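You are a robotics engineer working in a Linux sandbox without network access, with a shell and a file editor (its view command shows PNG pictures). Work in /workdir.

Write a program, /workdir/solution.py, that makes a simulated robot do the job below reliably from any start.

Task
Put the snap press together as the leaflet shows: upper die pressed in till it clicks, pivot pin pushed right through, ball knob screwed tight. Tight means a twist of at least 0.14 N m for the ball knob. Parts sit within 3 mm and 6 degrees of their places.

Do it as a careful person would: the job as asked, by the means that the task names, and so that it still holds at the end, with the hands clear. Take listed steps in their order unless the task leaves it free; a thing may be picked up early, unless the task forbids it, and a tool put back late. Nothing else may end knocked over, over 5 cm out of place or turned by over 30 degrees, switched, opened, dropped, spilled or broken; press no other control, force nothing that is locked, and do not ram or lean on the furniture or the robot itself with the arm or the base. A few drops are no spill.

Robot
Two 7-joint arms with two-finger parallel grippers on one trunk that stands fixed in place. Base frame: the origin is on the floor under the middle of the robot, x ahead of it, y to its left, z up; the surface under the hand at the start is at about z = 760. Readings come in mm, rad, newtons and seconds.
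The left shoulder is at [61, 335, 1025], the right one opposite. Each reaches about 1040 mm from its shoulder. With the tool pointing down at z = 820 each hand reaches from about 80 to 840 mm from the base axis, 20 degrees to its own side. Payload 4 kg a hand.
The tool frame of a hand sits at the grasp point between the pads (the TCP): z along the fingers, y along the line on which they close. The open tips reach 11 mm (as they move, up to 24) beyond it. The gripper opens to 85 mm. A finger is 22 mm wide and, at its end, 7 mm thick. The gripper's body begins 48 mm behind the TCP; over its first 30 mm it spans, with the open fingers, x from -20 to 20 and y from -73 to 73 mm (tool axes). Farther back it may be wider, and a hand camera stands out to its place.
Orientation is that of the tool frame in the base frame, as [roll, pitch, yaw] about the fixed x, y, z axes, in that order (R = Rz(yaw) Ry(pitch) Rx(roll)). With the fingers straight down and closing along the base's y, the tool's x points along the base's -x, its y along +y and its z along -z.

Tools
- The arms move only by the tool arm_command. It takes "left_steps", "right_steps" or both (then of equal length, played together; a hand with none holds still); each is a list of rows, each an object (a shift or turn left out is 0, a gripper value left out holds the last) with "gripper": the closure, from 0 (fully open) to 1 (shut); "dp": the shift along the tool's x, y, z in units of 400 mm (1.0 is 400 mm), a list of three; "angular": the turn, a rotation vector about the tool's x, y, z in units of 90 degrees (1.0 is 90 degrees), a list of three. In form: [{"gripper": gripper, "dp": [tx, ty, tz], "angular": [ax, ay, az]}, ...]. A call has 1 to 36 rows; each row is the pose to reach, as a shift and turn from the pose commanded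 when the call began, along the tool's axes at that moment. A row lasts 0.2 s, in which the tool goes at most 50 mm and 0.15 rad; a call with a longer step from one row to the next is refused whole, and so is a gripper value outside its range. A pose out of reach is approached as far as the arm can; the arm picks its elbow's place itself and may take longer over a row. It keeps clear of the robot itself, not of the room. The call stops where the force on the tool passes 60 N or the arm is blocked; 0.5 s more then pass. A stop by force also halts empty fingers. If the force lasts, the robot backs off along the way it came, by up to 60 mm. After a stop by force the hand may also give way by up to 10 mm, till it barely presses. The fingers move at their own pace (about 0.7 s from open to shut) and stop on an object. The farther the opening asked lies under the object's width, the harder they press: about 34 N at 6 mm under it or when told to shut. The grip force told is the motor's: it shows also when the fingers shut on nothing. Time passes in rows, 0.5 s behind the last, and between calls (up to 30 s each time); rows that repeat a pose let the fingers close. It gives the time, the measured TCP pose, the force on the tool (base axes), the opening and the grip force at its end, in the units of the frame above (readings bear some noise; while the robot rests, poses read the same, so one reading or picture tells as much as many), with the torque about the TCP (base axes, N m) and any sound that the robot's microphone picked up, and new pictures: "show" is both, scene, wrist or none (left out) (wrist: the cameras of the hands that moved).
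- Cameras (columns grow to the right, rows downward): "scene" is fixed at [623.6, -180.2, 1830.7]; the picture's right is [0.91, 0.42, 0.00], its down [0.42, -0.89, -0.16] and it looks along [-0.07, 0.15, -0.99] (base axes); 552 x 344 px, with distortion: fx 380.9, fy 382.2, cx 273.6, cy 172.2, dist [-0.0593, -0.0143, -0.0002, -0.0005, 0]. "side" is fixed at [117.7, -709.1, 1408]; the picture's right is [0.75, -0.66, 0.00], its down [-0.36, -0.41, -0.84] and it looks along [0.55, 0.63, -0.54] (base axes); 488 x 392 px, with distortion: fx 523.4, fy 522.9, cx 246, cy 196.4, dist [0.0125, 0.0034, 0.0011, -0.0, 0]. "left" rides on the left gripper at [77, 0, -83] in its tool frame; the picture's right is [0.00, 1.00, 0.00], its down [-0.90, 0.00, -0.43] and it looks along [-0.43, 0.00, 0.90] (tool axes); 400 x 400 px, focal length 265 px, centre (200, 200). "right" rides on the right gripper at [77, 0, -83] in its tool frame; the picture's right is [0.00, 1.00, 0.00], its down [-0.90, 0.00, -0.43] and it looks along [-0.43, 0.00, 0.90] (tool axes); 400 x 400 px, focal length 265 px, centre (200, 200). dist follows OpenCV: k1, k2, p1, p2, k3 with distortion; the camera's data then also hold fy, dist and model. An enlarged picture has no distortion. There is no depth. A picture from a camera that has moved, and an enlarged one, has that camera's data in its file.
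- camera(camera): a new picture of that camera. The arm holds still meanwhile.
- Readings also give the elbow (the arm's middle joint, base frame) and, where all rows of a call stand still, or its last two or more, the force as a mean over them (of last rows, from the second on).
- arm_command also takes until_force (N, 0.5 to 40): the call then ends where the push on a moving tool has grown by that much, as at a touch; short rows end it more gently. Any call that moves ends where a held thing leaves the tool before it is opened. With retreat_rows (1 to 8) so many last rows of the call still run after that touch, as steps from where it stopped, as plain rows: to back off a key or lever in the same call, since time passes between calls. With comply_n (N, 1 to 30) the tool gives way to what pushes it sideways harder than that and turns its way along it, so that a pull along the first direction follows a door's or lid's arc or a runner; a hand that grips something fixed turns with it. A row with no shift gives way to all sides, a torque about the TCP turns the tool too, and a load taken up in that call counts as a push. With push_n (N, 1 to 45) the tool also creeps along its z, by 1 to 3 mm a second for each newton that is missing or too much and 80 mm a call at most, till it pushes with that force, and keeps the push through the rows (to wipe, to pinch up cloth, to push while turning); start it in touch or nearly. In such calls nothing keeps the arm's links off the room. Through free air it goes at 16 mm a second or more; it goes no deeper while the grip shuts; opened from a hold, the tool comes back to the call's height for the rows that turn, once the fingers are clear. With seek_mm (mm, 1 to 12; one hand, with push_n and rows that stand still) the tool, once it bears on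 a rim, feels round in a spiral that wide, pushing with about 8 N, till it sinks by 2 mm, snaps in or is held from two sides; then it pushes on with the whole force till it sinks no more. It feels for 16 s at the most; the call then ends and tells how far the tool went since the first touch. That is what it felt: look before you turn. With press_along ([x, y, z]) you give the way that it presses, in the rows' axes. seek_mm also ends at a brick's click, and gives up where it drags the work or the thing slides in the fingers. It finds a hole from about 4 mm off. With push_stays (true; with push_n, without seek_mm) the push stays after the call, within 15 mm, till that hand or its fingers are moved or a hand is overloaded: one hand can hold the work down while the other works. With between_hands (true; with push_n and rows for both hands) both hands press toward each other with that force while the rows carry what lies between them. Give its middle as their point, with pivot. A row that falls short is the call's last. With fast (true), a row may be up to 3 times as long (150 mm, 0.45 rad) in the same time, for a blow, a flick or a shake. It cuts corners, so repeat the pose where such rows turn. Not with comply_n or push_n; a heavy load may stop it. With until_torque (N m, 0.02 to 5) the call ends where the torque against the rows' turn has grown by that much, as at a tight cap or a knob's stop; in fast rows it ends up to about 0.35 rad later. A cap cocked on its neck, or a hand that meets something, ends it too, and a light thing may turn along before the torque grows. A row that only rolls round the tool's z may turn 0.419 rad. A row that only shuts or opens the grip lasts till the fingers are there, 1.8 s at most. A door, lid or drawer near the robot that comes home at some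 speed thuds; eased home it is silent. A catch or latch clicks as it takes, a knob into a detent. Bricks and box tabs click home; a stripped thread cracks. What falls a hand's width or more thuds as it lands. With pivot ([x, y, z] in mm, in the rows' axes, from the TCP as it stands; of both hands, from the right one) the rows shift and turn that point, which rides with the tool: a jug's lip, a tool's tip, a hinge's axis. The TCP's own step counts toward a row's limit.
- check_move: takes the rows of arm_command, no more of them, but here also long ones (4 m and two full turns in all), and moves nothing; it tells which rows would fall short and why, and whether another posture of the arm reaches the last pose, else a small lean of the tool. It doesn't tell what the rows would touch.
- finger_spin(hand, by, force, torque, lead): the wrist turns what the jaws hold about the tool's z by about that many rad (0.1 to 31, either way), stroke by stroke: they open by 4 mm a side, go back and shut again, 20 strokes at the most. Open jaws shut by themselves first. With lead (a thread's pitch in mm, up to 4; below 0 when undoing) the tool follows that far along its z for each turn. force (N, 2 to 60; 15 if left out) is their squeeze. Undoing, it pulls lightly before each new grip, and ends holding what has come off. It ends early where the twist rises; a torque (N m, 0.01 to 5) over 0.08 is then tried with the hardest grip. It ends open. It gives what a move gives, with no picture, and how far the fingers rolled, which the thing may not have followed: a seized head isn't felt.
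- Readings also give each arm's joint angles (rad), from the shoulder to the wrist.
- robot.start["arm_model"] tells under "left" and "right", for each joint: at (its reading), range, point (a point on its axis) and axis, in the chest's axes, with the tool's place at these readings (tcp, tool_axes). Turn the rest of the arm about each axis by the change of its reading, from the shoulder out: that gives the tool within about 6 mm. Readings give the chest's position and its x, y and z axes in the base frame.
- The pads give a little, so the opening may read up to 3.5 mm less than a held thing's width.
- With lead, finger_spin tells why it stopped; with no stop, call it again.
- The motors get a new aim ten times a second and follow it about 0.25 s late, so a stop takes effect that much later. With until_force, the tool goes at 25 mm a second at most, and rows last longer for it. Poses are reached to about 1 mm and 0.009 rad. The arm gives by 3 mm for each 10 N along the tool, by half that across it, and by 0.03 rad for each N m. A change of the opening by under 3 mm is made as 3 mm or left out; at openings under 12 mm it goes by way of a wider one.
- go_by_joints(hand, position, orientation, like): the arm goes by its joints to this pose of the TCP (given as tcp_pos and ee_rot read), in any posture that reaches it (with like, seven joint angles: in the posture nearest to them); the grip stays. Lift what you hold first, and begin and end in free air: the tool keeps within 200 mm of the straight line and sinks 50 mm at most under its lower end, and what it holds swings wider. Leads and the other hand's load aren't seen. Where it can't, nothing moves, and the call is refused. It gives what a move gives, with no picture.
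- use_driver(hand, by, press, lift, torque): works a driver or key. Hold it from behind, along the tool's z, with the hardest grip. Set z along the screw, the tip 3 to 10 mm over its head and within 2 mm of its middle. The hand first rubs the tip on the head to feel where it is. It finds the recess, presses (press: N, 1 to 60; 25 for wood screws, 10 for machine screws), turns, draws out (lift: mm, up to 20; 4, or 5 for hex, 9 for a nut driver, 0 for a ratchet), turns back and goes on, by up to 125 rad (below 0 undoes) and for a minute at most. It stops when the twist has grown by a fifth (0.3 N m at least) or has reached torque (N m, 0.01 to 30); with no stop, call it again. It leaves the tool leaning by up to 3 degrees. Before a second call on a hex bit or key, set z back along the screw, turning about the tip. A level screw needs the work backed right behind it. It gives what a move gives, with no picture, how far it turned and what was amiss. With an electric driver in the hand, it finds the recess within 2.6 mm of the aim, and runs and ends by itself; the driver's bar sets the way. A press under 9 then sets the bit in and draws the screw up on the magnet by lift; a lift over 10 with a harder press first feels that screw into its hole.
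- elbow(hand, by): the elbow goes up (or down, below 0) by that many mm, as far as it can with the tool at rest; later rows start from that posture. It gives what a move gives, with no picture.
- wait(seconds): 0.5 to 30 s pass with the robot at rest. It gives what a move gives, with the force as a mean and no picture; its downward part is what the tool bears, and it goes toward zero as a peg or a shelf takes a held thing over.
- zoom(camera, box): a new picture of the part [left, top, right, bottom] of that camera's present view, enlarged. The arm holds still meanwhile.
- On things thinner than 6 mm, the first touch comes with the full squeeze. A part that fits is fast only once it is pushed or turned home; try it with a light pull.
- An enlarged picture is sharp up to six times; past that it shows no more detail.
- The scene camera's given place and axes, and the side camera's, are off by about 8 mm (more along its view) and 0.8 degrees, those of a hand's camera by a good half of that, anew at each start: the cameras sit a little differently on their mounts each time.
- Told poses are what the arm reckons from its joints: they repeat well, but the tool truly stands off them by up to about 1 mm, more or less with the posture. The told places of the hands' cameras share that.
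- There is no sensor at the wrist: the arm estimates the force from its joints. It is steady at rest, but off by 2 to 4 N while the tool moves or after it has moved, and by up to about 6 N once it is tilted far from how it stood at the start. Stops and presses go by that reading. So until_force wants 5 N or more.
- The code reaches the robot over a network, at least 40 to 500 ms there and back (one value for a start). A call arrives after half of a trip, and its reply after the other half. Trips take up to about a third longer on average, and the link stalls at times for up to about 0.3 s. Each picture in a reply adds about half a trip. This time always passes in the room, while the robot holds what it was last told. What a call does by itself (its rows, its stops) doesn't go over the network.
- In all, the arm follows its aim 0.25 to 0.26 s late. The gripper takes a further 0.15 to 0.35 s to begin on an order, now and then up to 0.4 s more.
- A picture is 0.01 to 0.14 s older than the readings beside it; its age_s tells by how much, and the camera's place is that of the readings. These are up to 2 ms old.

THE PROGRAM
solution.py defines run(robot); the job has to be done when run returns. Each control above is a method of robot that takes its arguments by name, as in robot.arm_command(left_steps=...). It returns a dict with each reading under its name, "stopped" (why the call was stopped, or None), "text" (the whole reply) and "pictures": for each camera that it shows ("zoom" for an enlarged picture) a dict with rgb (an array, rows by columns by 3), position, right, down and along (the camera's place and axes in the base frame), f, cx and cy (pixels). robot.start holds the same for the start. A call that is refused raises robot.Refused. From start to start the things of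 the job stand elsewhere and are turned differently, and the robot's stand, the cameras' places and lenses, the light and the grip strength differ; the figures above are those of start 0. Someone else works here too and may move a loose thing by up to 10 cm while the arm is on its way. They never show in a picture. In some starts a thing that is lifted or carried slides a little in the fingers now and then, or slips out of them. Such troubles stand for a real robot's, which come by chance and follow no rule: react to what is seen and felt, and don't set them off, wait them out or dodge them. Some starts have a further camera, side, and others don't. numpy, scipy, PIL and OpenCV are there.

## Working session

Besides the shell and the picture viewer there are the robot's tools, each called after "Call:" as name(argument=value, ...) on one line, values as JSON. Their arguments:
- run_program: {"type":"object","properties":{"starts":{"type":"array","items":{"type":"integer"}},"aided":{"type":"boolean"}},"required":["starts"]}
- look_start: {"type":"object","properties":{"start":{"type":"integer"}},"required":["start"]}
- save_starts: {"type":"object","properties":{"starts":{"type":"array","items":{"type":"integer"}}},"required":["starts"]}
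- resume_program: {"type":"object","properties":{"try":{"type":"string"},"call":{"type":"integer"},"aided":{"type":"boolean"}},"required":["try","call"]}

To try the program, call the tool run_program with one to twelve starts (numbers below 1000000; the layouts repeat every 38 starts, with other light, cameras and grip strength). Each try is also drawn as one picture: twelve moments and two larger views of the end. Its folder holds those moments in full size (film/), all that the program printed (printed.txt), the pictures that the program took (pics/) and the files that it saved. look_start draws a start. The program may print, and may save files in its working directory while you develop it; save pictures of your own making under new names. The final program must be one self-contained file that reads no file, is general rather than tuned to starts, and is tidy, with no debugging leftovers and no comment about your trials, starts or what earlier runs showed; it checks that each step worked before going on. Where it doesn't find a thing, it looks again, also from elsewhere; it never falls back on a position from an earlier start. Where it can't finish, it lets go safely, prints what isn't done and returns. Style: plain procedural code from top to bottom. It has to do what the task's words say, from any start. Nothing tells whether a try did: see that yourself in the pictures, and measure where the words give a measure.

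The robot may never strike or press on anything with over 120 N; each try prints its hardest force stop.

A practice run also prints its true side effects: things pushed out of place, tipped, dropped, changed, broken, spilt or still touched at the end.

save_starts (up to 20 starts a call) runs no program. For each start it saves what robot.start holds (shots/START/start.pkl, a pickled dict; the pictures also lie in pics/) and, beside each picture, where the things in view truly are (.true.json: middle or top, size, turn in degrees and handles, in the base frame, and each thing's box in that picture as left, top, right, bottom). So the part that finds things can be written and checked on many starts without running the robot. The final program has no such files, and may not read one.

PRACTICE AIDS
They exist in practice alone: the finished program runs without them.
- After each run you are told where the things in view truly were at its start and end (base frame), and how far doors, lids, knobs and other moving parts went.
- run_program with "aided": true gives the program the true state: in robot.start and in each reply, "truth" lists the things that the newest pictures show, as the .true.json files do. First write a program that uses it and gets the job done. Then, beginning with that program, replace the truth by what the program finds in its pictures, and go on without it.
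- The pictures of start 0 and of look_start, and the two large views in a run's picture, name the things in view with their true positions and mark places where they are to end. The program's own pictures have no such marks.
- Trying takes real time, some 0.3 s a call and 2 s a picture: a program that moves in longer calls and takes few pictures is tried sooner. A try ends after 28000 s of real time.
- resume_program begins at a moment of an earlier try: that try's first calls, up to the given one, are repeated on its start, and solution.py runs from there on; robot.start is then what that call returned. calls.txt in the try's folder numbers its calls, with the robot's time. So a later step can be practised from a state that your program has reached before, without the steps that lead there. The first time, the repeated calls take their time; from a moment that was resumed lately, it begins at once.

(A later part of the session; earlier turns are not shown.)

View /tmp/a.png

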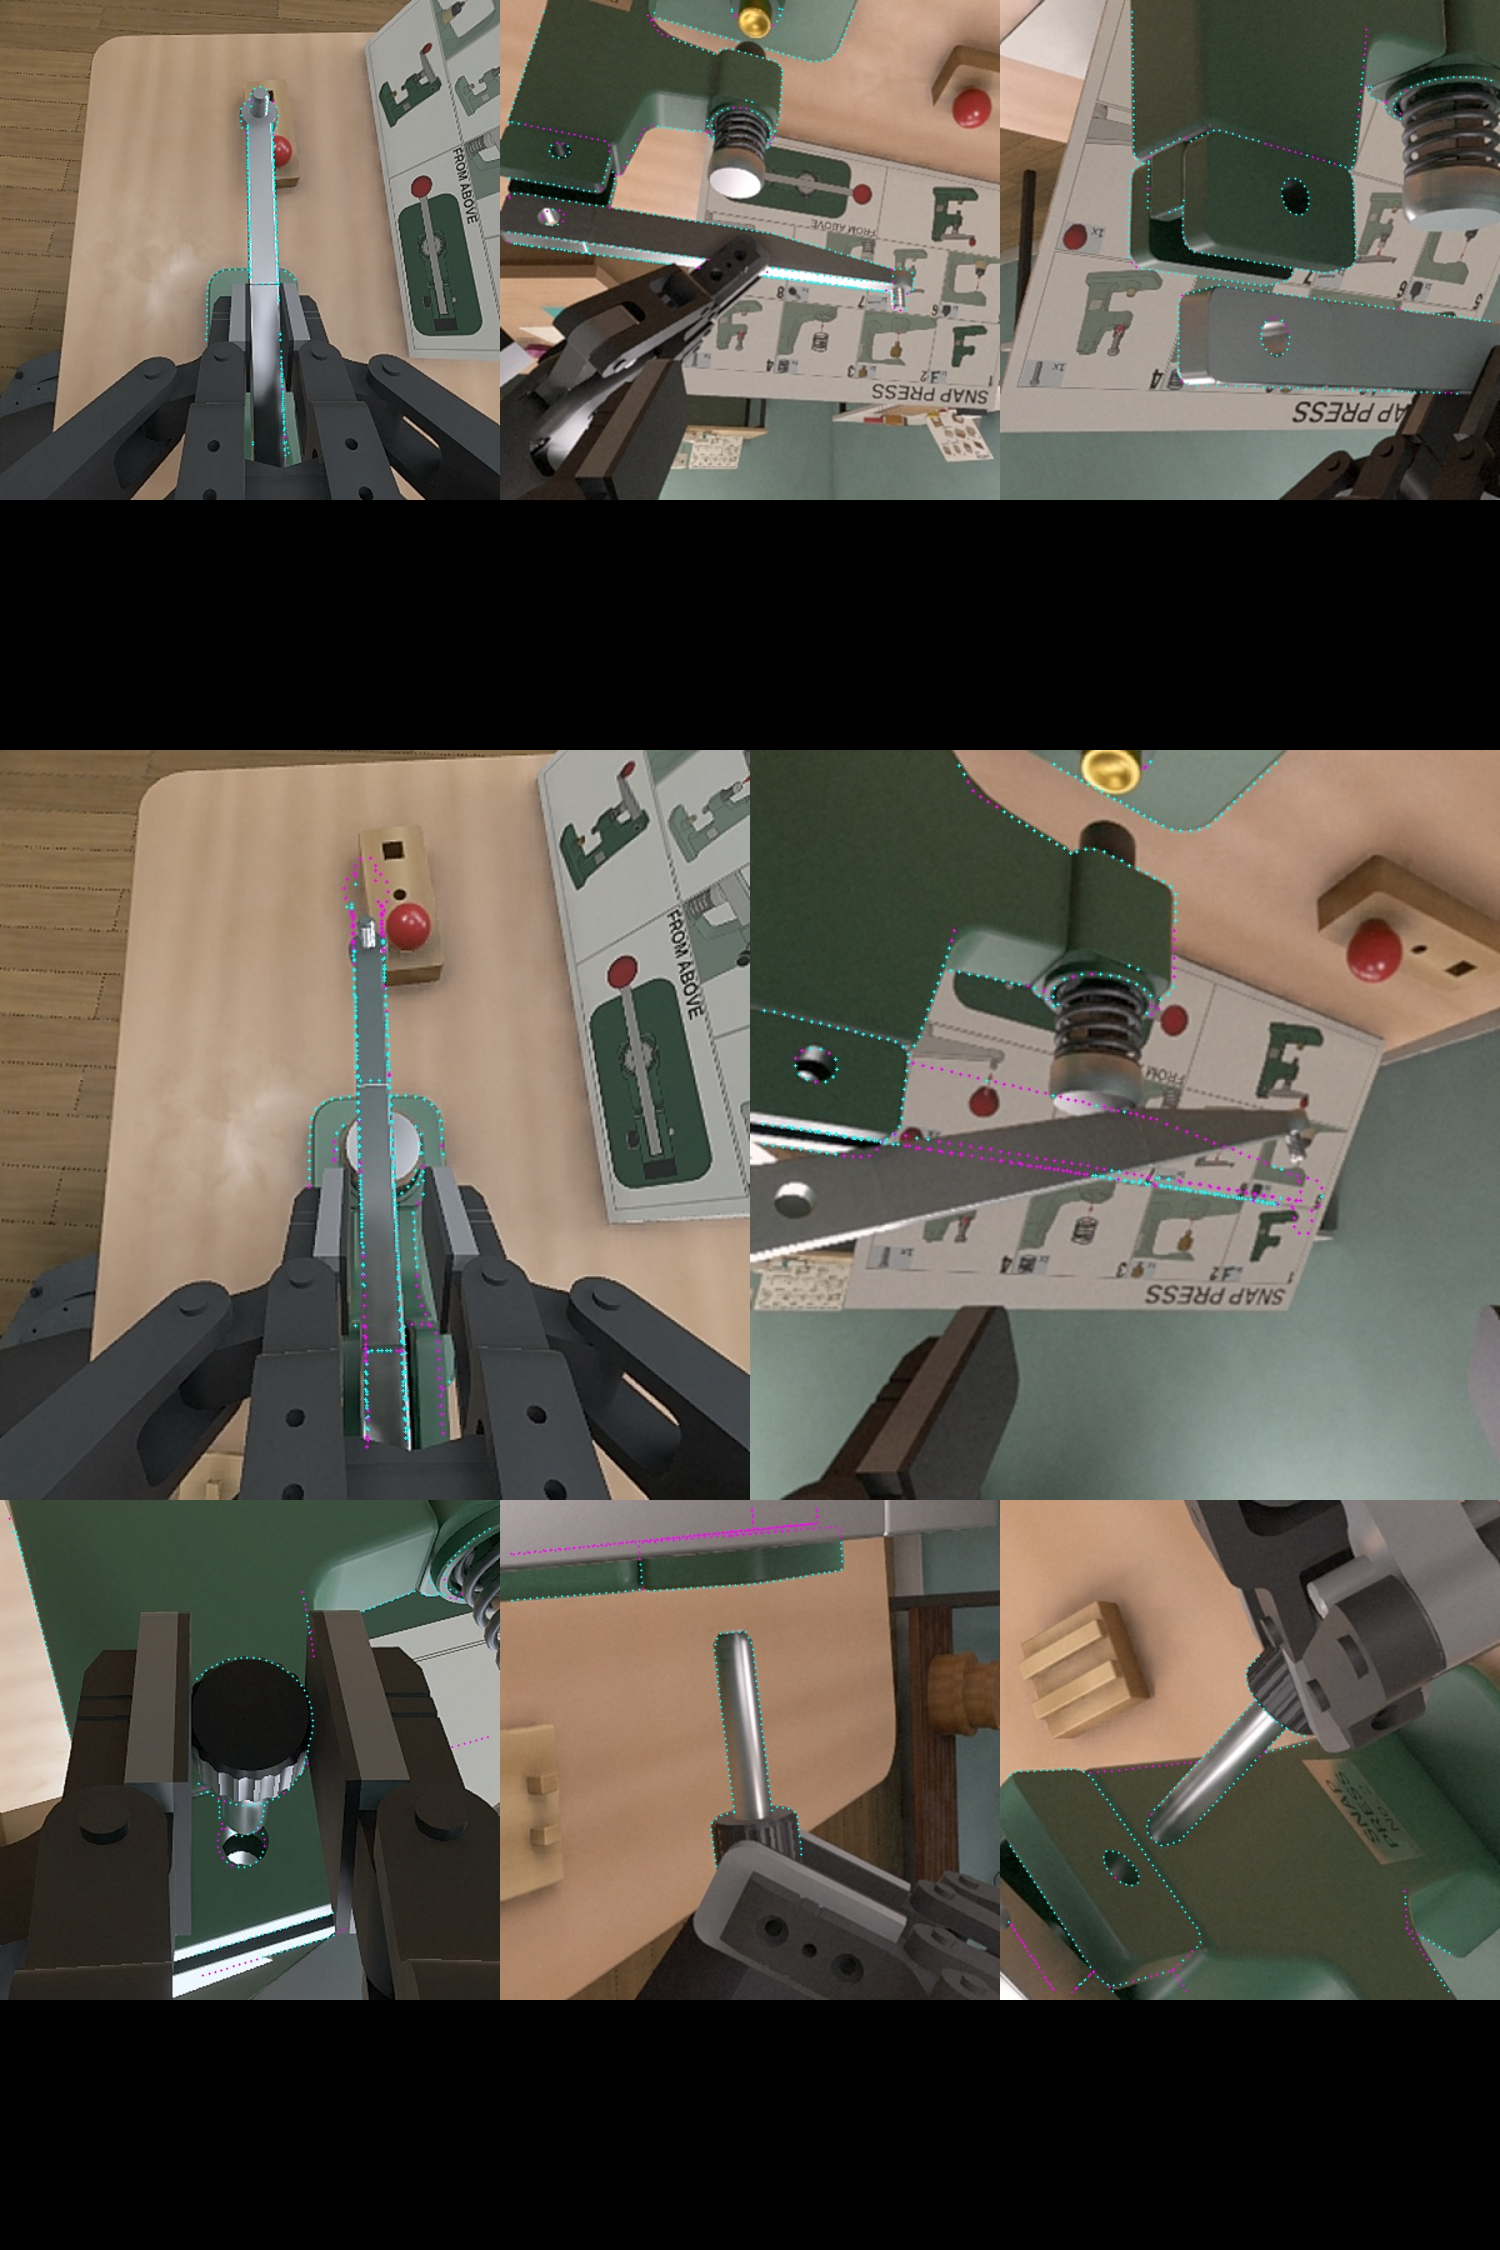

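```bash
cd /workdir/runs/047_start27; cut -c1-220 log.txt | sed -n '/===== upper die/,$p' | grep -v "survey\|r_upper\|examine" | head -150
```

```text
[291 517s] ===== upper die
[302 534s]  plan right stem slope 80 cost 8.5 10
[311 548s]  last_look right upper die [-1.46  0.01 -0.15]
[319 555s]  grip right upper die 16.5 -> 7.9 [-1.5 -3.1  0.7]
[321 559s]  hand_over right [659. -35. 831.]
[332 583s]  v18_m_upperdie moved [-0.78 -0.86 -1.35] [-1.5 -0.1 -0. ] sup [0.97 0.99] [0. 0.] frame moved [ 0. -0.] 
[344 595s]  grip left upper die 29.9 -> 21.6 [-3.2  0.9 -1.5]
[383 666s]  v19_m_upperdie moved [-0.57 -0.59 -1.96] [-0.2  0.8 -0.1] sup [0.91 0.96 1.  ] [0.95 0.73 0.91] frame moved [0.6 0.2] 
[395 697s]  press r 40.0 z 982.2 [-1.  40.4]
[396 702s]  press r 40.0 z 981.8 [-0.7 39.7]
[396 702s]  hold_down right 40 True [-6.5 -2.4 39.7] slope 47
[402 720s]  ease l went 2.2 short 1.59 F [-2.62 -3.   -0.9 ]
[410 746s]  press l 12 z -1.4 [-12.4  40.1]
[411 752s]  press l 17 z -1.5 [-16.9  41.1]
[412 759s]  press l 22 z -1.2 [-19.6  41.3]
[413 766s]  STOPPED arm_command stopped in row 8 (left hand): the arm was blocked; the commanded pose is now the measured one
[413 766s]  press l 26 z -1.3 [-5.5 40.5]
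[414 772s]  press l 2 z -1.5 [-2.7 40.4]
[433 808s]  v20_m_upperdie moved [ 0.33 -0.28  0.06] [ 0.2 -0.1  1.1] sup [0.89 0.95 1.  ] [0.95 0.77 0.93] frame moved [-0.1  0.3] 
[448 838s]  press r 40.0 z 981.6 [ 1.  39.8]
[449 843s]  press r 40.0 z 981.9 [ 0.9 39.9]
[449 843s]  hold_down right 40 True [-6.5 -1.9 39.9] slope 47
[463 879s]  press l 12 z -1.2 [-12.2  40.2]
[464 885s]  press l 17 z -0.8 [-16.9  41.3]
[465 891s]  press l 22 z -0.7 [-19.1  41.5]
[466 898s]  STOPPED arm_command stopped in row 8 (left hand): the arm was blocked; the commanded pose is now the measured one
[466 898s]  press l 26 z -1.0 [-3.4 41.1]
[467 903s]  press l 2 z -1.1 [-2.7 40.9]
[470 914s] PRINT upper die: the upper die doesn't click
[470 914s] ===== recover
[526 999s]  v22_m_ram moved [-0.13 -1.06  0.01] [-0.2  0.3 -0. ] sup [0.95 0.9 ] [0.78 0.87] frame moved [ 0.1 -0.4] 
[526 999s]  check ram -0.35 d[ 0.34  0.36 -0.35] tilt[-0.3 -0.4] yaw -0.2 
[526 999s] ===== upper die
[526 999s]  put_down left
[557 1045s]  plan_ledge 3.4 left [ 0.02  1.88 -1.38  1.55  0.51 -0.76  1.3 ]
[557 1046s]  plan right body slope 74 cost 2.5 24
[569 1061s]  last_look right upper die [-1.3   0.7   0.49]
[578 1070s]  grip right upper die 30.8 -> 21.6 [-1.4 -1.   1.7]
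[593 1092s]  travel failed left
[593 1092s] PRINT upper die: the left arm found no way
[593 1092s] ===== recover
[632 1151s]  v25_m_ram moved [-0.35  0.04  0.59] [-0.1  0.1 -0.1] sup [0.85 0.78] [0.8  0.86] frame moved [0.  0.2] 
[632 1151s]  check ram 0.24 d[0.04 0.16 0.24] tilt[-0.2 -0.3] yaw -0.4 
[632 1151s] ===== upper die
[632 1151s]  put_down right
[657 1191s]  v27_r_pin [ 583.6 -268.2  777.4] z[-0.82  0.57 -0.01] sup 0.79 
[657 1193s]  plan_ledge 5.5 left [ 0.06  2.   -1.55  1.54 -2.68  0.79 -1.62]
[657 1194s]  plan right body slope 73 cost 4.0 21
[662 1205s]  last_look right upper die [ 0.06 -0.18 -0.25]
[669 1210s]  grip right upper die 30.4 -> 21.6 [-1.2 -1.5  1.4]
[679 1230s]  travel failed left
[679 1230s] PRINT upper die: the left arm found no way
[679 1230s] ===== recover
[726 1290s]  v29_m_ram moved [-0.28  0.46 -0.02] [ 0.4 -0.  -0.1] sup [0.81 0.89] [0.89 0.8 ] frame moved [-0.4  0.1] 
[726 1290s]  check ram 0.20 d[0.29 0.51 0.2 ] tilt[-0.1 -0.7] yaw -0.5 
[726 1290s] ===== upper die
[726 1290s]  put_down right
[759 1344s]  plan_ledge 5.7 left [-0.1   1.98 -1.55  1.62  0.42 -0.69  1.57]
[759 1345s]  plan right body slope 74 cost 3.8 27
[763 1351s]  last_look right upper die [-0.05 -0.09 -0.42]
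[768 1356s]  grip right upper die 30.8 -> 21.6 [-0.9 -2.1  1.5]
[778 1378s]  travel failed left
[778 1378s] PRINT upper die: the left arm found no way
[778 1378s] ===== recover
[817 1436s]  v32_m_ram moved [-0.07 -0.28  0.04] [-0.4 -0.   0.1] sup [0.83 0.81] [0.82 0.89] frame moved [0.2 0.3] 
[817 1436s]  check ram 0.18 d[ 0.06 -0.03  0.18] tilt[-0.1 -0.3] yaw -0.4 
[817 1436s] ===== upper die
[817 1436s]  put_down right
[847 1480s]  plan_ledge 5.2 left [-0.1   1.98 -1.55  1.61 -2.72  0.69 -1.58]
[847 1481s]  plan right body slope 74 cost 4.5 22
[851 1487s]  last_look right upper die [ 0.4  -0.15  0.22]
[859 1494s]  grip right upper die 30.4 -> 21.1 [ 0.8 -2.3  2.4]
[871 1521s]  travel failed left
[871 1521s] PRINT upper die: the left arm found no way
[871 1521s] ===== recover
[917 1596s]  v35_m_ram moved [ 0.31 -0.47 -0.13] [0.  0.1 0.1] sup [0.83 0.84] [0.82 0.84] frame moved [ 0.4 -0.5] 
[917 1596s]  check ram 0.09 d[-0.01 -0.    0.09] tilt[-0.  -0.2] yaw -0.5 
[917 1596s] ===== upper die
[917 1596s]  put_down right
[941 1635s]  plan_ledge 6.2 left [-0.1   1.98 -1.55  1.62  0.42 -0.69  1.57]
[941 1636s]  plan right body slope 73 cost 4.7 25
[944 1642s]  last_look right upper die [-0.21  0.09  0.19]
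[956 1651s]  grip right upper die 30.4 -> 21.6 [-0.9 -2.6  0.9]
[987 1702s]  v37_m_upperdie moved [-1.   -0.4   0.04] [ 0.1  0.1 -0.2] sup [0.97 0.89] [0.   0.84] frame moved [ 0.3 -0.4] 
[993 1709s]  ease r went 2.6 short 3.19 F [ 0.81 -4.82 15.1 ]
[996 1716s]  perched elbow z 158 q [-0.07  1.84 -1.33  1.6   0.51 -0.8   1.26]
[996 1716s]  ===== perched
[998 1717s]  v38_m_upperdie moved [0.44 0.9  1.25] [ 0.  0. -0.] sup [0.94 1.  ] [0.84 0.  ] frame moved [-0.7 -0.6] 
[1005 1738s]  last_look right ram [-1.39 -0.01 -0.41]
[1017 1774s]  v39_m_upperdie moved [-0.13 -0.21  1.42] [-0. -0. -0.] sup [0.96] [0.89] frame moved [ 0.1 -0.2] 
[1025 1797s]  slip_under_ram True d[-0.09  0.09 -4.45] tilt[-0.   0.1] yaw 40.1 elbow z 142 q [ 0.07  1.88 -1.4   1.32  0.59 -0.66  1.17]
[1025 1797s]  ===== under
[1034 1845s]  press r 40.0 z 982.9 [-1.4 38.6]
[1035 1855s]  press r 40.0 z 983.0 [-1.6 40.5]
[1035 1855s]  hold_down right 40 True [-5.6 -3.  40.5] slope 69
[1037 1867s]  press l 12 z -2.1 [-12.8  40.8]
[1038 1874s]  press l 17 z -1.6 [-17.2  41. ]
[1039 1881s]  press l 22 z -1.4 [-18.1  40.7]
[1040 1892s]  STOPPED arm_command stopped in row 8 (left hand): the arm was blocked (hand on something outside); the commanded pose is now the measured one
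[1040 1892s]  press l 26 z -1.1 [-10.   40.5]
[1041 1899s]  press l 2 z -4.6 [-1.8 40.2]
[1042 1908s]  press l 12 z -0.8 [-13.8  40.4]
[1043 1916s]  press l 17 z -0.4 [-17.5  40.6]
[1044 1923s]  press l 22 z 0.1 [-18.1  40.7]
[1045 1933s]  STOPPED arm_command stopped in row 8 (left hand): the arm was blocked (hand on something outside); the commanded pose is now the measured one
[1045 1933s]  press l 26 z 0.1 [-10.7  40.5]
[1046 1940s]  press l 2 z -0.5 [-0.3 39.8]
[1051 1953s] PRINT upper die: the upper die doesn't click
[1051 1953s] ===== recover
[1092 2013s] ===== upper die
[1093 2017s]  REFUSED go_by_joints it found no way there; nothing moved
[1105 2032s]  plan_ledge 3.9 left [-0.15  1.89 -1.36  1.6   0.6  -0.64  1.24]
[1105 2033s] PRINT upper die: no hand can take the upper die where it is
[1105 2033s] ===== recover
[1132 2069s] ===== upper die
[1145 2087s]  plan_ledge 5.2 left [ 0.02  1.88 -1.38  1.55  0.51 -0.75  1.3 ]
[1145 2088s] PRINT upper die: no hand can take the upper die where it is
[1145 2088s] ===== recover
[1176 2129s] ===== upper die
[1185 2146s]  plan_ledge 4.0 left [-0.15  1.9  -1.36  1.6   0.6  -0.64  1.24]
[1185 2147s] PRINT upper die: no hand can take the upper die where it is
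[1194 2158s] PRINT Not done: upper die, lever, pin, knob, tightening, straightening.
```

```bash
cd /workdir/dev; cat p3c_find.py; cat p3a_take.py
```

```text
# ---------------------------------------------------------------- finding and measuring the parts

# How far a pose may be off, in mm along and degrees about its axes.
FIRM = np.array([1.5, 1.5, 0.3, 0.1, 0.1, 0.4])
GRIPPED = np.array([3, 0.8, 3, 2, 7, 2])
CLAMPED = np.array([3, 0.5, 3, 0.1, 7, 0.1])
PERCHED = np.array([0.4, 2, 2, 0.1, 0.1, 0.1])
SEATED = np.array([1.5, 1.5, 2.5, 1.5, 1.5, 1.5])
FORKED = np.array([1.5, 1.2, 0.6, 0.5, 0.5, 1.2])
PINNED = np.array([0.4, 1.2, 0.2, 0.5, 0.06, 1.2])
CLOSE_UP = {"distances": (190, 260), "slopes": (12, 25, 40, 60)}


def spot(name, view, ruled_out=()):
    """The thing's likeliest pose in a wide view, and how well the view bears it out."""
    if "top" not in view:
        view["top"] = table_top(view)
    known = {other: pose for other, pose in scene([name]).items() if name != "frame" or other not in fitted}
    free = ~covered(view, rivals(name, known) + [(name, pose) for pose in ruled_out]) & (view["top"] | (name == "leaflet"))
    middle, tall = np.array([650, -60]), name in ("leaflet", "frame")
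    for reach in (520, 200)[:1 + tall]:
        middle = middle_of(name, candidates(name, view, middle, reach, free)[0][1])
    return recognise(name, [view], middle, 40 if tall else 15, known)


def survey(view, names):
    """Place those of these things that the scene camera's view doesn't show where they were."""
    for name in names:
        before = support(name, scene(), view)[0] if name in things else 0
        if before < 0.6:
            pose, share = spot(name, view)
            if share > max(before, 0.55 * (name in SEATS)):
                things[name] = pose


def novelties(view):
    """Points on the table where the scene camera shows something new that no known thing explains, the plainest first."""
    first, eye = link["first view"], eye_of(view)
    ratio = cv2.GaussianBlur(np.log((view["rgb"] + np.float32(12)) / (first["rgb"] + np.float32(12))), (0, 0), 1.2)
    broad = cv2.medianBlur((cv2.resize(ratio, None, fx=0.25, fy=0.25) * 100 + 128).clip(0, 255).astype(np.uint8), 21)
    ratio -= (cv2.resize(broad, ratio.shape[1::-1]) - np.float32(128)) / 100
    new = ramp(norm(ratio, axis=2), 0.2, 0.5) * ramp(sum(colours(view)[colour] for colour in ("grey", "red", "brass")), 0, 0.5)
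    new *= ~covered(view, [(name, pose) for name, pose in scene().items() if name in SEATS])
    _, labels, _, middles = cv2.connectedComponentsWithStats((cv2.GaussianBlur(new, (0, 0), 4) > 0.2).astype(np.uint8))
    rays = np.c_[(middles[1:] + 0.5 - view["centre"]) / view["f"], np.ones(len(middles) - 1)] @ eye[:3, :3].T
    points = eye[:3, 3] + rays * (TABLE + 15 - eye[2, 3]) / rays[:, 2:]
    sizes = np.bincount(labels.ravel(), new.ravel())[1:] * ((eye[2, 3] - TABLE) / view["f"]) ** 2
    sizes *= ball_shade(eye[:3, 3], points, np.r_[view["robot"], first["robot"]]).min(1) > 25
    sizes *= cdist(points, WORK_AREA).min(1) < 200
    return [points[k] for k in np.argsort(-sizes)[:3] if sizes[k] > 50]


def loose_parts():
    return [name for name in LOOKS if name in SEATS and name not in fitted and name not in [part[0] for part in held.values()]]


def look(points, margin, views=(), distances=(220, 290), slopes=(40, 55, 70, 85), hands=HANDS):
    """A view of the points from another side than the given views, by a hand that can get there, or None."""
    for hand in sorted(hands, key=lambda hand: (hand in held, norm(arms[hand]["shoulder"] - points.mean(0)))):
        if len(hands) > 1:
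            park(OTHER[hand])
        if go_and_look(hand, points, distances, slopes, views):
            return shoot(hand, points, margin)
    return None


def sweep():
    """Views of the whole work area by the hands' cameras."""
    for y, x in itertools.product((0, -300, 300), (440, 720)):
        if view := look(grid((x - 20, x + 20), (y - 20, y + 20), TABLE), 190, (), (430, 500), (62, 75, 88)):
            yield view


def clear_overview():
    for hand in HANDS:
        park(hand)
    return overview()


def find_frame(whole):
    """Place the frame by the scene camera's view or, failing that, by the hands' cameras."""
    for view in itertools.chain([whole], sweep()):
        pose, share = spot("frame", view)
        if share > 0.45:
            things["frame"] = pose
            return
    raise Setback("the frame was not found")


def calibrate_hand(hand):
    """Correct the told place of the hand's camera by views of the frame from afar and from near."""
    tried, sights = [], []
    for _ in range(6):
        if len(sights) < 3 and (view := look(corners("frame", things["frame"])[::5], 5, tried, (300, 380), (35, 50, 65, 80), [hand])):
            tried.append(view)
            sights += [view] * sight_frame(view)
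    if not sights:
        raise Setback(f"the {hand} camera doesn't see the frame")
    things["frame"] = calibrate(sights)
    for _ in range(2):
        head = placed(things["frame"], grid((-20, 60), (-20, 20), (115, 165)))
        view = look(head, 50, sights[3:], (150, 190), (20, 35, 50, 65), [hand])
        if view and align(view, things, things["frame"], ASKEW / 2):
            sights.append(view)
    things["frame"] = calibrate(sights)
    park(hand)


def survey_all(view, but=None):
    """Place all that stands on the table, large things first."""
    names = [name for name in ("leaflet", *["frame"] * ("frame" not in things), *loose_parts()) if name != but]
    survey(view, names)
    add_cradle()
    add_rack(view)
    survey(view, [name for name in names if name == "knob"] + ["rest"])


def get_bearings():
    """Find the frame and all round it, and use the frame to correct the cameras' told places."""
    whole = clear_overview()
    things.clear()
    survey_all(whole)
    if "frame" not in things or support("frame", things, whole)[0] < 0.45:
        find_frame(whole)
    for hand in HANDS:
        calibrate_hand(hand)
    if sight_frame(whole):
        eyes["scene"], whole["nudge"] = eyes["scene"] @ whole["nudge"], LEVEL
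    for name in set(things) - {"frame"}:
        del things[name]
    survey_all(whole)
    link["first view"] = {key: whole[key] for key in ("rgb", "robot")}
    for name in loose_parts():
        if name not in things:
            any(examine(name, guess) for guess in leads(name))
    link["places"] = np.array([middle_of(name, things[name])[:2] for name in things if name != "leaflet"])


def update_neighbours(name, views):
    """Correct what stands round the part by these views of it."""
    balls = part_balls(name, raised(things[name], 100))
    for other in [other for other in things if other not in (name, "frame", "lever")]:
        if room_gap(balls[:, :3], balls[:, 3], {other: raised(things[other], 100)}, 70) < 70:
            known = scene([other])
            if other in SEATS:
                seen, share = recognise(other, views, middle_of(other, things[other]), 20, known, [things[other]])
            else:
                seen = refined(other, things[other], views, known, STANDING / 2)
                share = borne_out(other, {**known, other: seen}, views)[0]
            if share > 0.7:
                things[other] = seen
    add_cradle()


def examine(name, guess):
    """Look for the part round a guessed pose from two sides, or three if it lies in an odd way; gives whether it is there."""
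    views, pose, share = [], guess, 0
    things[name] = guess
    for finder, enough in ((recognise, 1), (recognise, 0.8), (recognise_fallen, 0.75)):
        close = share > 0.6 and finder is recognise
        views += filter(None, [look(corners(name, pose if close else guess), 45 if close else 70, views)])
        if views:
            pose, share = finder(name, views, middle_of(name, guess), 40, scene([name]), [pose if share else guess])
        if share > 0.55:
            things[name] = pose
            add_rack(views[-1])
        may_have_rolled = name == "knob" and finder is recognise and share > 0 and pose[2, 3] < TABLE + 13
        if share > max(enough, 0.92 * may_have_rolled):
            update_neighbours(name, views)
            return True
    del things[name]
    return False


def leads(name):
    """Poses round which the part may be: where it was last seen, then what the scene camera shows, then the hands' cameras."""
    if name in things:
        yield things[name]
    whole, ruled_out = clear_overview(), []
    survey_all(whole, but=name)
    for point in novelties(whole):
        pose, share = recognise(name, [whole], point, 60 if name == "lever" else 15, scene())
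        yield pose if share > 0.7 else shift(*point[:2]) @ laid(name, LEVEL)
    for view in itertools.chain([whole] * 2, sweep()):
        pose, share = spot(name, view, ruled_out)
        if share:
            ruled_out.append(pose)
            yield pose


def locate(name):
    if not any(examine(name, guess) for guess in leads(name)):
        raise Setback(f"the {name} was not found")


def measure(name, expected, axes, spread, views):
    """The pose of a part near the press, found together with the frame's, or None if it isn't about there."""
    poses = {**scene(), name: expected}
    free = {"frame": (things["frame"], FIRM, things["frame"])}
    if name == "knob" and "lever" in fitted:
        seat = things["frame"] @ SEATS["lever"]
        free["lever"] = seat, PINNED, seat
    for base, (origin, play, _) in free.items():
        poses[base] = snap(base, poses, views, origin, 1.3 * play)
    for view in views:
        share, length = support("frame", poses, view)
        if share < 0.65 and length > 80:
            align(view, poses, poses["frame"], ASKEW * (0.5, 0.5, 0.4, 0.3, 0.3, 0.4))
    poses = fit(views, poses, free, (1.5, 1))
    share, length = borne_out("frame", poses, views)
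    if share < 0.42 and length > 200:
        raise Setback("the frame isn't where it was")
    best, most = None, 0.525
    for wider in (np.ones(6), np.repeat((0.4, 2.5), 3), np.full(6, 2.5)):
        if most < 0.9:
            poses[name] = best[name] if best and wider[0] < 1 else expected
            for part in (1, 0.6, 0.3):
                poses[name] = snap(name, poses, views, axes, spread * wider * part)
            poses = fit(views, poses, {**free, name: (axes, spread * wider.max(), expected)}, (1.5, 1, 0.7, 0.5))
            if (share := borne_out(name, poses, views)[0]) > most:
                best, most = dict(poses), share + 0.05
    if best:
        things["frame"] = best["frame"]
        if "lever" in free:
            fitted["lever"] = inv(best["frame"]) @ best["lever"]
    return best and best[name]


def measure_held(hand, views, loose=False):
    """Correct the held part's pose in the hand by these views; gives whether they show it."""
    name, carried, width = held[hand]
    spread = PERCHED if loose else CLAMPED if name == "ram" else GRIPPED
    pose = measure(name, tool(hand) @ carried, tool(hand) @ shift(z=tip(width) - 7), spread, views)
    if pose is not None:
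        held[hand] = name, inv(tool(hand)) @ pose, width
    return pose is not None


def as_told(view, pose):
    """A pose found with this view, as the arm that took the view reckons it."""
    return view["told"] @ eyes[view["camera"]] @ inv(eye_of(view)) @ pose


def last_look(hand, name):
    """The part's pose as this hand reckons it, seen just before the hand goes for it."""
    view = shoot(hand, corners(name, scene()[name]), 20)
    pose = refined(name, scene()[name], [view], scene([name]), FIRM * (1, 1, 1.5, 1, 1, 2))
    if support(name, {**scene(), name: pose}, view)[0] < 0.4:
        raise Setback(f"the {name} is no longer where it was")
    return as_told(view, pose)


# ---------------------------------------------------------------- taking pictures

WORK_AREA = grid(np.arange(300, 851, 50), np.arange(-400, 401, 50), TABLE)


def told_pose(picture):
    pose = shift(*picture["position"])
    pose[:3, :3] = Rotation.from_matrix(np.array([picture[key] for key in ("right", "down", "along")]).T).as_matrix()
    return pose


def whole_robot():
    centres, radii = zip(*(body_balls(hand, posture(hand), hand_balls(opening(hand))) for hand in HANDS))
    return np.c_[np.concatenate(centres, 1)[0], np.concatenate(radii)]


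def enlarged(camera, box):
    picture = call("zoom", camera=camera, box=[float(edge) for edge in box])["pictures"]["zoom"]
    return {"camera": camera, "told": told_pose(picture), "f": picture["f"], "rgb": picture["rgb"],
            "centre": np.array([picture["cx"], picture["cy"]]), "robot": whole_robot(), "nudge": np.eye(4)}


def eye_of(view):
    return view["told"] @ eyes[view["camera"]] @ view["nudge"]


def pixels(view, points):
    local = placed(inv(eye_of(view)), points)
    return view["centre"] - 0.5 + view["f"] * local[..., :2] / np.maximum(local[..., 2:], 1)


def shoot(hand, points, margin):
    """A picture by the hand's camera that just takes in these points."""
    local = placed(inv(tool(hand) @ CAMERA @ eyes[hand]), points)
    spots = 200 + 265 * local[:, :2] / np.maximum(local[:, 2:], 1)
    half = np.clip(np.ptp(spots, axis=0).max() / 2 + 265 * margin / max(local[:, 2].mean(), 1), 34, 200)
    middle = np.clip((spots.min(0) + spots.max(0)) / 2, half, 400 - half)
    return enlarged(hand, np.r_[middle - half, middle + half])


def ball_shade(eye, points, balls):
    """How far the line from the eye to each point stays off each ball."""
    rays, centres = points - eye, balls[:, :3] - eye
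    lengths = norm(rays, axis=-1, keepdims=True)
    along = rays / lengths @ centres.T
    nearest = np.clip(along, 0, lengths)
    return np.sqrt(np.maximum((centres ** 2).sum(1) - 2 * nearest * along + nearest ** 2, 0)) - balls[:, 3]


def solid_shade(eye, points, piece, skip):
    """Whether a solid hides each point from the eye, not counting the last skip mm."""
    rays = unit(eye - points)
    room, closing = piece["reach"] - 0.15 - points @ piece["normals"].T, rays @ piece["normals"].T
    crossing = room / np.where(abs(closing) < 1e-9, 1e-9, closing)
    enter = np.where(closing <= -1e-9, crossing, skip).max(1)
    leave = np.where(closing > -1e-9, crossing, norm(eye - points, axis=1, keepdims=True)).min(1)
    return leave > enter


def hidden(eye, points, poses, skip, own=None):
    """Whether any solid but their own hides each of the points from the eye."""
    pieces = [(pose, piece) for name, pose in poses.items() for piece in SHAPES[name]["solids"] if piece is not own]
    balls = np.array([np.r_[(pose @ piece["middle"])[:3], piece["radius"]] for pose, piece in pieces]).reshape(-1, 4)
    shaded = np.zeros(len(points), bool)
    for (pose, piece), near in zip(pieces, (ball_shade(eye, points, balls) < 0).T):
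        near = near & ~shaded
        if near.any():
            shaded[near] = solid_shade(placed(inv(pose), [eye])[0], placed(inv(pose), points[near]), piece, skip)
    return shaded


def park(hand):
    """Take the hand out of the other's way and out of the scene camera's view."""
    eye = told_pose(link["pictures"]["scene"])[:3, 3]
    spots = np.array([shift(x, SIDE[hand] * y, z) @ turn("z", angle) @ DOWN
                      for x, y, z in ((340, 480, 1100), (220, 600, 1050), (330, 650, 1020)) for angle in range(0, 360, 60)])
    angles = best_postures(hand, spots[:, None], scene(), robot_balls(hand))[0]
    centres, radii = body_balls(hand, angles, tool_balls(hand))
    shade = [np.mean(ball_shade(eye, WORK_AREA, np.c_[balls, radii]).min(1) < 10) for balls in centres]
    if norm(spots[:, :3, 3] - tool(hand)[:3, 3], axis=1).min() > 20:
        go_to_best(hand, spots, 30 * np.array(shade))
    arms[hand].setdefault("parked", posture(hand))


def overview(zoom=3):
    """The scene camera's picture of the work area, put together from enlarged ones."""
    whole = call("camera", camera="scene")["pictures"]["scene"]
    height, width = whole["rgb"].shape[:2]
    size = (width * zoom, height * zoom)
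    view = {"camera": "scene", "told": told_pose(whole), "f": whole["f"] * zoom, "robot": whole_robot(),
            "centre": np.array([whole["cx"], whole["cy"]]) * zoom, "nudge": np.eye(4)}

    def lens(f, centre):
        return np.array([[f, 0, centre[0] - 0.5], [0, f, centre[1] - 0.5], [0, 0, 1]])

    wide = lens(whole["f"], (whole["cx"], whole["cy"]))
    wide[1, 1] = whole.get("fy", whole["f"])
    maps = cv2.initUndistortRectifyMap(wide, np.array(whole.get("dist", np.zeros(5))), None,
                                       lens(view["f"], view["centre"]), size, cv2.CV_32FC1)
    rgb = cv2.remap(whole["rgb"], *maps, cv2.INTER_CUBIC).astype(np.float32)
    tiles = np.floor(pixels(view, WORK_AREA) / (width, height)).astype(int)
    for column, row in itertools.product(range(zoom), repeat=2):
        if (tiles == (column, row)).all(1).sum() > 2:
            part = enlarged("scene", np.array([column * width, row * height, (column + 1) * width, (row + 1) * height]) / zoom)
            warp = lens(view["f"], view["centre"]) @ (inv(view["told"]) @ part["told"])[:3, :3] @ inv(lens(part["f"], part["centre"]))
            sharp = cv2.warpPerspective(part["rgb"], warp, size, borderMode=cv2.BORDER_REPLICATE).astype(np.float32)
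            inside = cv2.warpPerspective(np.ones((height, width), np.uint8), warp, size, flags=cv2.INTER_NEAREST) > 0
            rgb[inside] = sharp[inside] * np.median((rgb[inside] + 1) / (sharp[inside] + 1), axis=0)
    view["rgb"] = rgb.clip(0, 255).astype(np.uint8)
    return view


def go_and_look(hand, points, distances, slopes=(35, 50, 65, 80), unlike=(), prefer=None):
    """Bring the hand's camera where it sees these points, from another side than the views in unlike."""
    points = np.asarray(points, float)
    middle = points.mean(0)
    cameras = np.array([shift(*middle) @ turn("z", side) @ turn("y", 90 + slope) @ turn("z", roll - 90) @ shift(z=-distance)
                        for side in range(0, 360, 20) for slope in slopes for distance in distances
                        for roll in (0, 90, 180, 270)])
    poses = cameras @ inv(CAMERA)
    poses = poses[all_postures(hand, poses)[3]]
    other = OTHER[hand]
    centres, radii = body_balls(other, posture(other), hand_balls(opening(other)))
    spots, index = np.unique((poses @ CAMERA)[:, :3, 3].round(1), axis=0, return_inverse=True)
    extra = np.zeros(len(spots))
    for k, eye in enumerate(spots):
        extra[k] = 6 * np.mean(hidden(eye, points, scene(), 25) | (ball_shade(eye, points, np.c_[centres[0], radii]).min(1) < 0))
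        for view in unlike:
            apart = degrees_between(unit(middle - eye), unit(middle - eye_of(view)[:3, 3]))
            extra[k] += 4 * max(0, 1 - min(apart, 180 - apart) / 55)
        if prefer is not None:
            extra[k] += prefer(unit(middle - eye))
    return len(poses) > 0 and go_to_best(hand, poses, extra[index.ravel()])
```

```bash
cd /workdir/runs; ls 047_start27 | head -80 | tr '\n' ' '; sed -n '1036,1048p' 047_start27/calls.txt | cut -c1-200; grep -h "press [lr] \(12\|17\|22\|26\|30\|35\) \|heard: snap$\|TEXT heard: snap\|blocked" 04[0-7]_start*/log.txt | wc -l; for d in 04[1-7]_start*; do [ -f $d/log.txt ] && echo $d $(grep  "press [lr] \(12\|17\|22\|26\|30\|35\) \|TEXT heard: snap\|blocked" $d/log.txt | sed -e 's/.*TEXT heard: snap/SNAP/' -e 's/.*blocked.*/BLK/' -e 's/.*press \([lr]\) \([0-9]*\) z \([-0-9.]*\) \[ *\([-0-9.]*\) *\([-0-9.]*\) *\]/\1\2:\4,\5/' | tr '\n' ' '); done
```

```text
calls.txt film film.png log.txt pics printed.txt solution.py state_1025.pkl state_1051.pkl state_1092.pkl state_1105.pkl state_1132.pkl state_1145.pkl state_1176.pkl state_146.pkl state_219.pkl state_291.pkl state_470.pkl state_526.pkl state_593.pkl state_632.pkl state_66.pkl state_679.pkl state_726.pkl state_778.pkl state_817.pkl state_871.pkl state_917.pkl state_996.pkl v01_survey.jpg v01_survey.pkl v02_survey.jpg v02_survey.pkl v03_r_lowerdie.jpg v03_r_lowerdie.pkl v04_r_knob.jpg v04_r_knob.pkl v05_r_ram.jpg v05_r_ram.pkl v06_m_lowerdie.jpg v06_m_lowerdie.pkl v07_m_lowerdie.jpg v07_m_lowerdie.pkl v08_r_spring.jpg v08_r_spring.pkl v09_r_pin.jpg v09_r_pin.pkl v10_m_spring.jpg v10_m_spring.pkl v11_m_spring.jpg v11_m_spring.pkl v12_r_ram.jpg v12_r_ram.pkl v13_r_knob.jpg v13_r_knob.pkl v14_m_ram.jpg v14_m_ram.pkl v15_m_ram.jpg v15_m_ram.pkl v16_m_ram.jpg v16_m_ram.pkl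 v17_r_upperdie.jpg v17_r_upperdie.pkl v18_m_upperdie.jpg v18_m_upperdie.pkl v19_m_upperdie.jpg v19_m_upperdie.pkl v20_m_upperdie.jpg v20_m_upperdie.pkl v21_survey.jpg v21_survey.pkl v22_m_ram.jpg v22_m_ram.pkl v23_r_upperdie.jpg v23_r_upperdie.pkl v24_survey.jpg v24_survey.pkl v25_m_ram.jpg v25_m_ram.pkl v26_r_upperdie.jpg 1036 1624.1 s arm_command
1037 1626.3 s arm_command
1038 1628.4 s arm_command
1039 1630.6 s arm_command
1040 1633.2 s arm_command
1041 1635.4 s arm_command
1042 1637.6 s arm_command
1043 1639.7 s arm_command
1044 1641.9 s arm_command
1045 1644.5 s arm_command
1046 1646.7 s arm_command
1047 1648.3 s arm_command
1048 1649.6 s arm_command
467
041_start85 r12:40.9,-11.1
042_start85
043_start85
044_start85 r12:40.4,-12.2 r17:40.5,-17.3 r22:40.4,-22.3 r26:40.5,-25.1 r12:40.8,-11.7 r17:40.6,-18. r22:40.7,-22.2 SNAP r26:40.7,-25.9
045_start85 r12:41.,-11.3 r17:40.8,-16.6 r22:40.7,-22.1 r26:40.8,-25.9 SNAP r30:41.1,-30.1
046_start114 BLK BLK r12:28.4,-12.3 r17:28.5,-17.3 r22:28.5,-22.4 r26:28.5,-23.4 BLK BLK r12:27.7,-11.8 r17:27.8,-17.2 r22:27.8,-22.7 r26:28.,-26.3 SNAP r30:28.1,-31.8
046_start116 SNAP r12:41.,-13.4
046_start118 SNAP l12:-12.5,40.3
046_start119 l12:-12.9,40.2 l17:-17.6,40.3 SNAP l22:-22.8,40.3
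046_start123 SNAP r12:41.3,-12.6
046_start129 l12:-16.,40. l17:-17.5,40. SNAP l22:-21.9,40.4
046_start130 SNAP r12:41.1,-12.1
046_start132 l12:-11.2,40.6 l17:-16.5,40.7 SNAP l22:-22.3,40.1
046_start133 SNAP l12:-10.8,40.1
046_start155 SNAP l12:-12.4,41.4
047_start20 BLK BLK r12:28.1,-13.4 r17:28.2,-17.5 r22:28.2,-23.1 r26:28.2,-24.6 BLK r12:34.5,-11.6 r17:34.6,-17.7 r22:34.7,-22.5 r26:35.,-25.1 r30:35.2,-30.8 BLK BLK r12:28.4,-9.8 r17:28.5,-16.1 r22:28.4,-21.5 r26:28.1,-25.8 SNAP r30:28.2,-30.3
047_start21 l12:-12.3,40.4 l17:-17.6,40.4 l22:-21.4,40.4 SNAP l26:-26.7,40.7
047_start22 l12:-12.,40.1 l17:-17.2,40.2 SNAP l22:-22.5,40.4
047_start23 SNAP r12:40.8,-12.3
047_start24 l12:-13.4,41.2 l17:-17.1,41.1 l22:-22.8,40.7 l26:-26.1,40.9 SNAP l30:-30.7,41.1
047_start25 BLK BLK BLK r12:22.6,-11.3 SNAP r17:23.1,-17.7
047_start26 l12:-13.,40.7 l17:-16.9,40.7 SNAP l22:-22.,40.4
047_start27 l12:-12.4,40.1 l17:-16.9,41.1 l22:-19.6,41.3 BLK l26:-5.5,40.5 l12:-12.2,40.2 l17:-16.9,41.3 l22:-19.1,41.5 BLK l26:-3.4,41.1 l12:-12.8,40.8 l17:-17.2,41. l22:-18.1,40.7 BLK l26:-10.,40.5 l12:-13.8,40.4 l17:-17.5,40.6 l22:-18.1,40.7 BLK l26:-10.7,40.5
```

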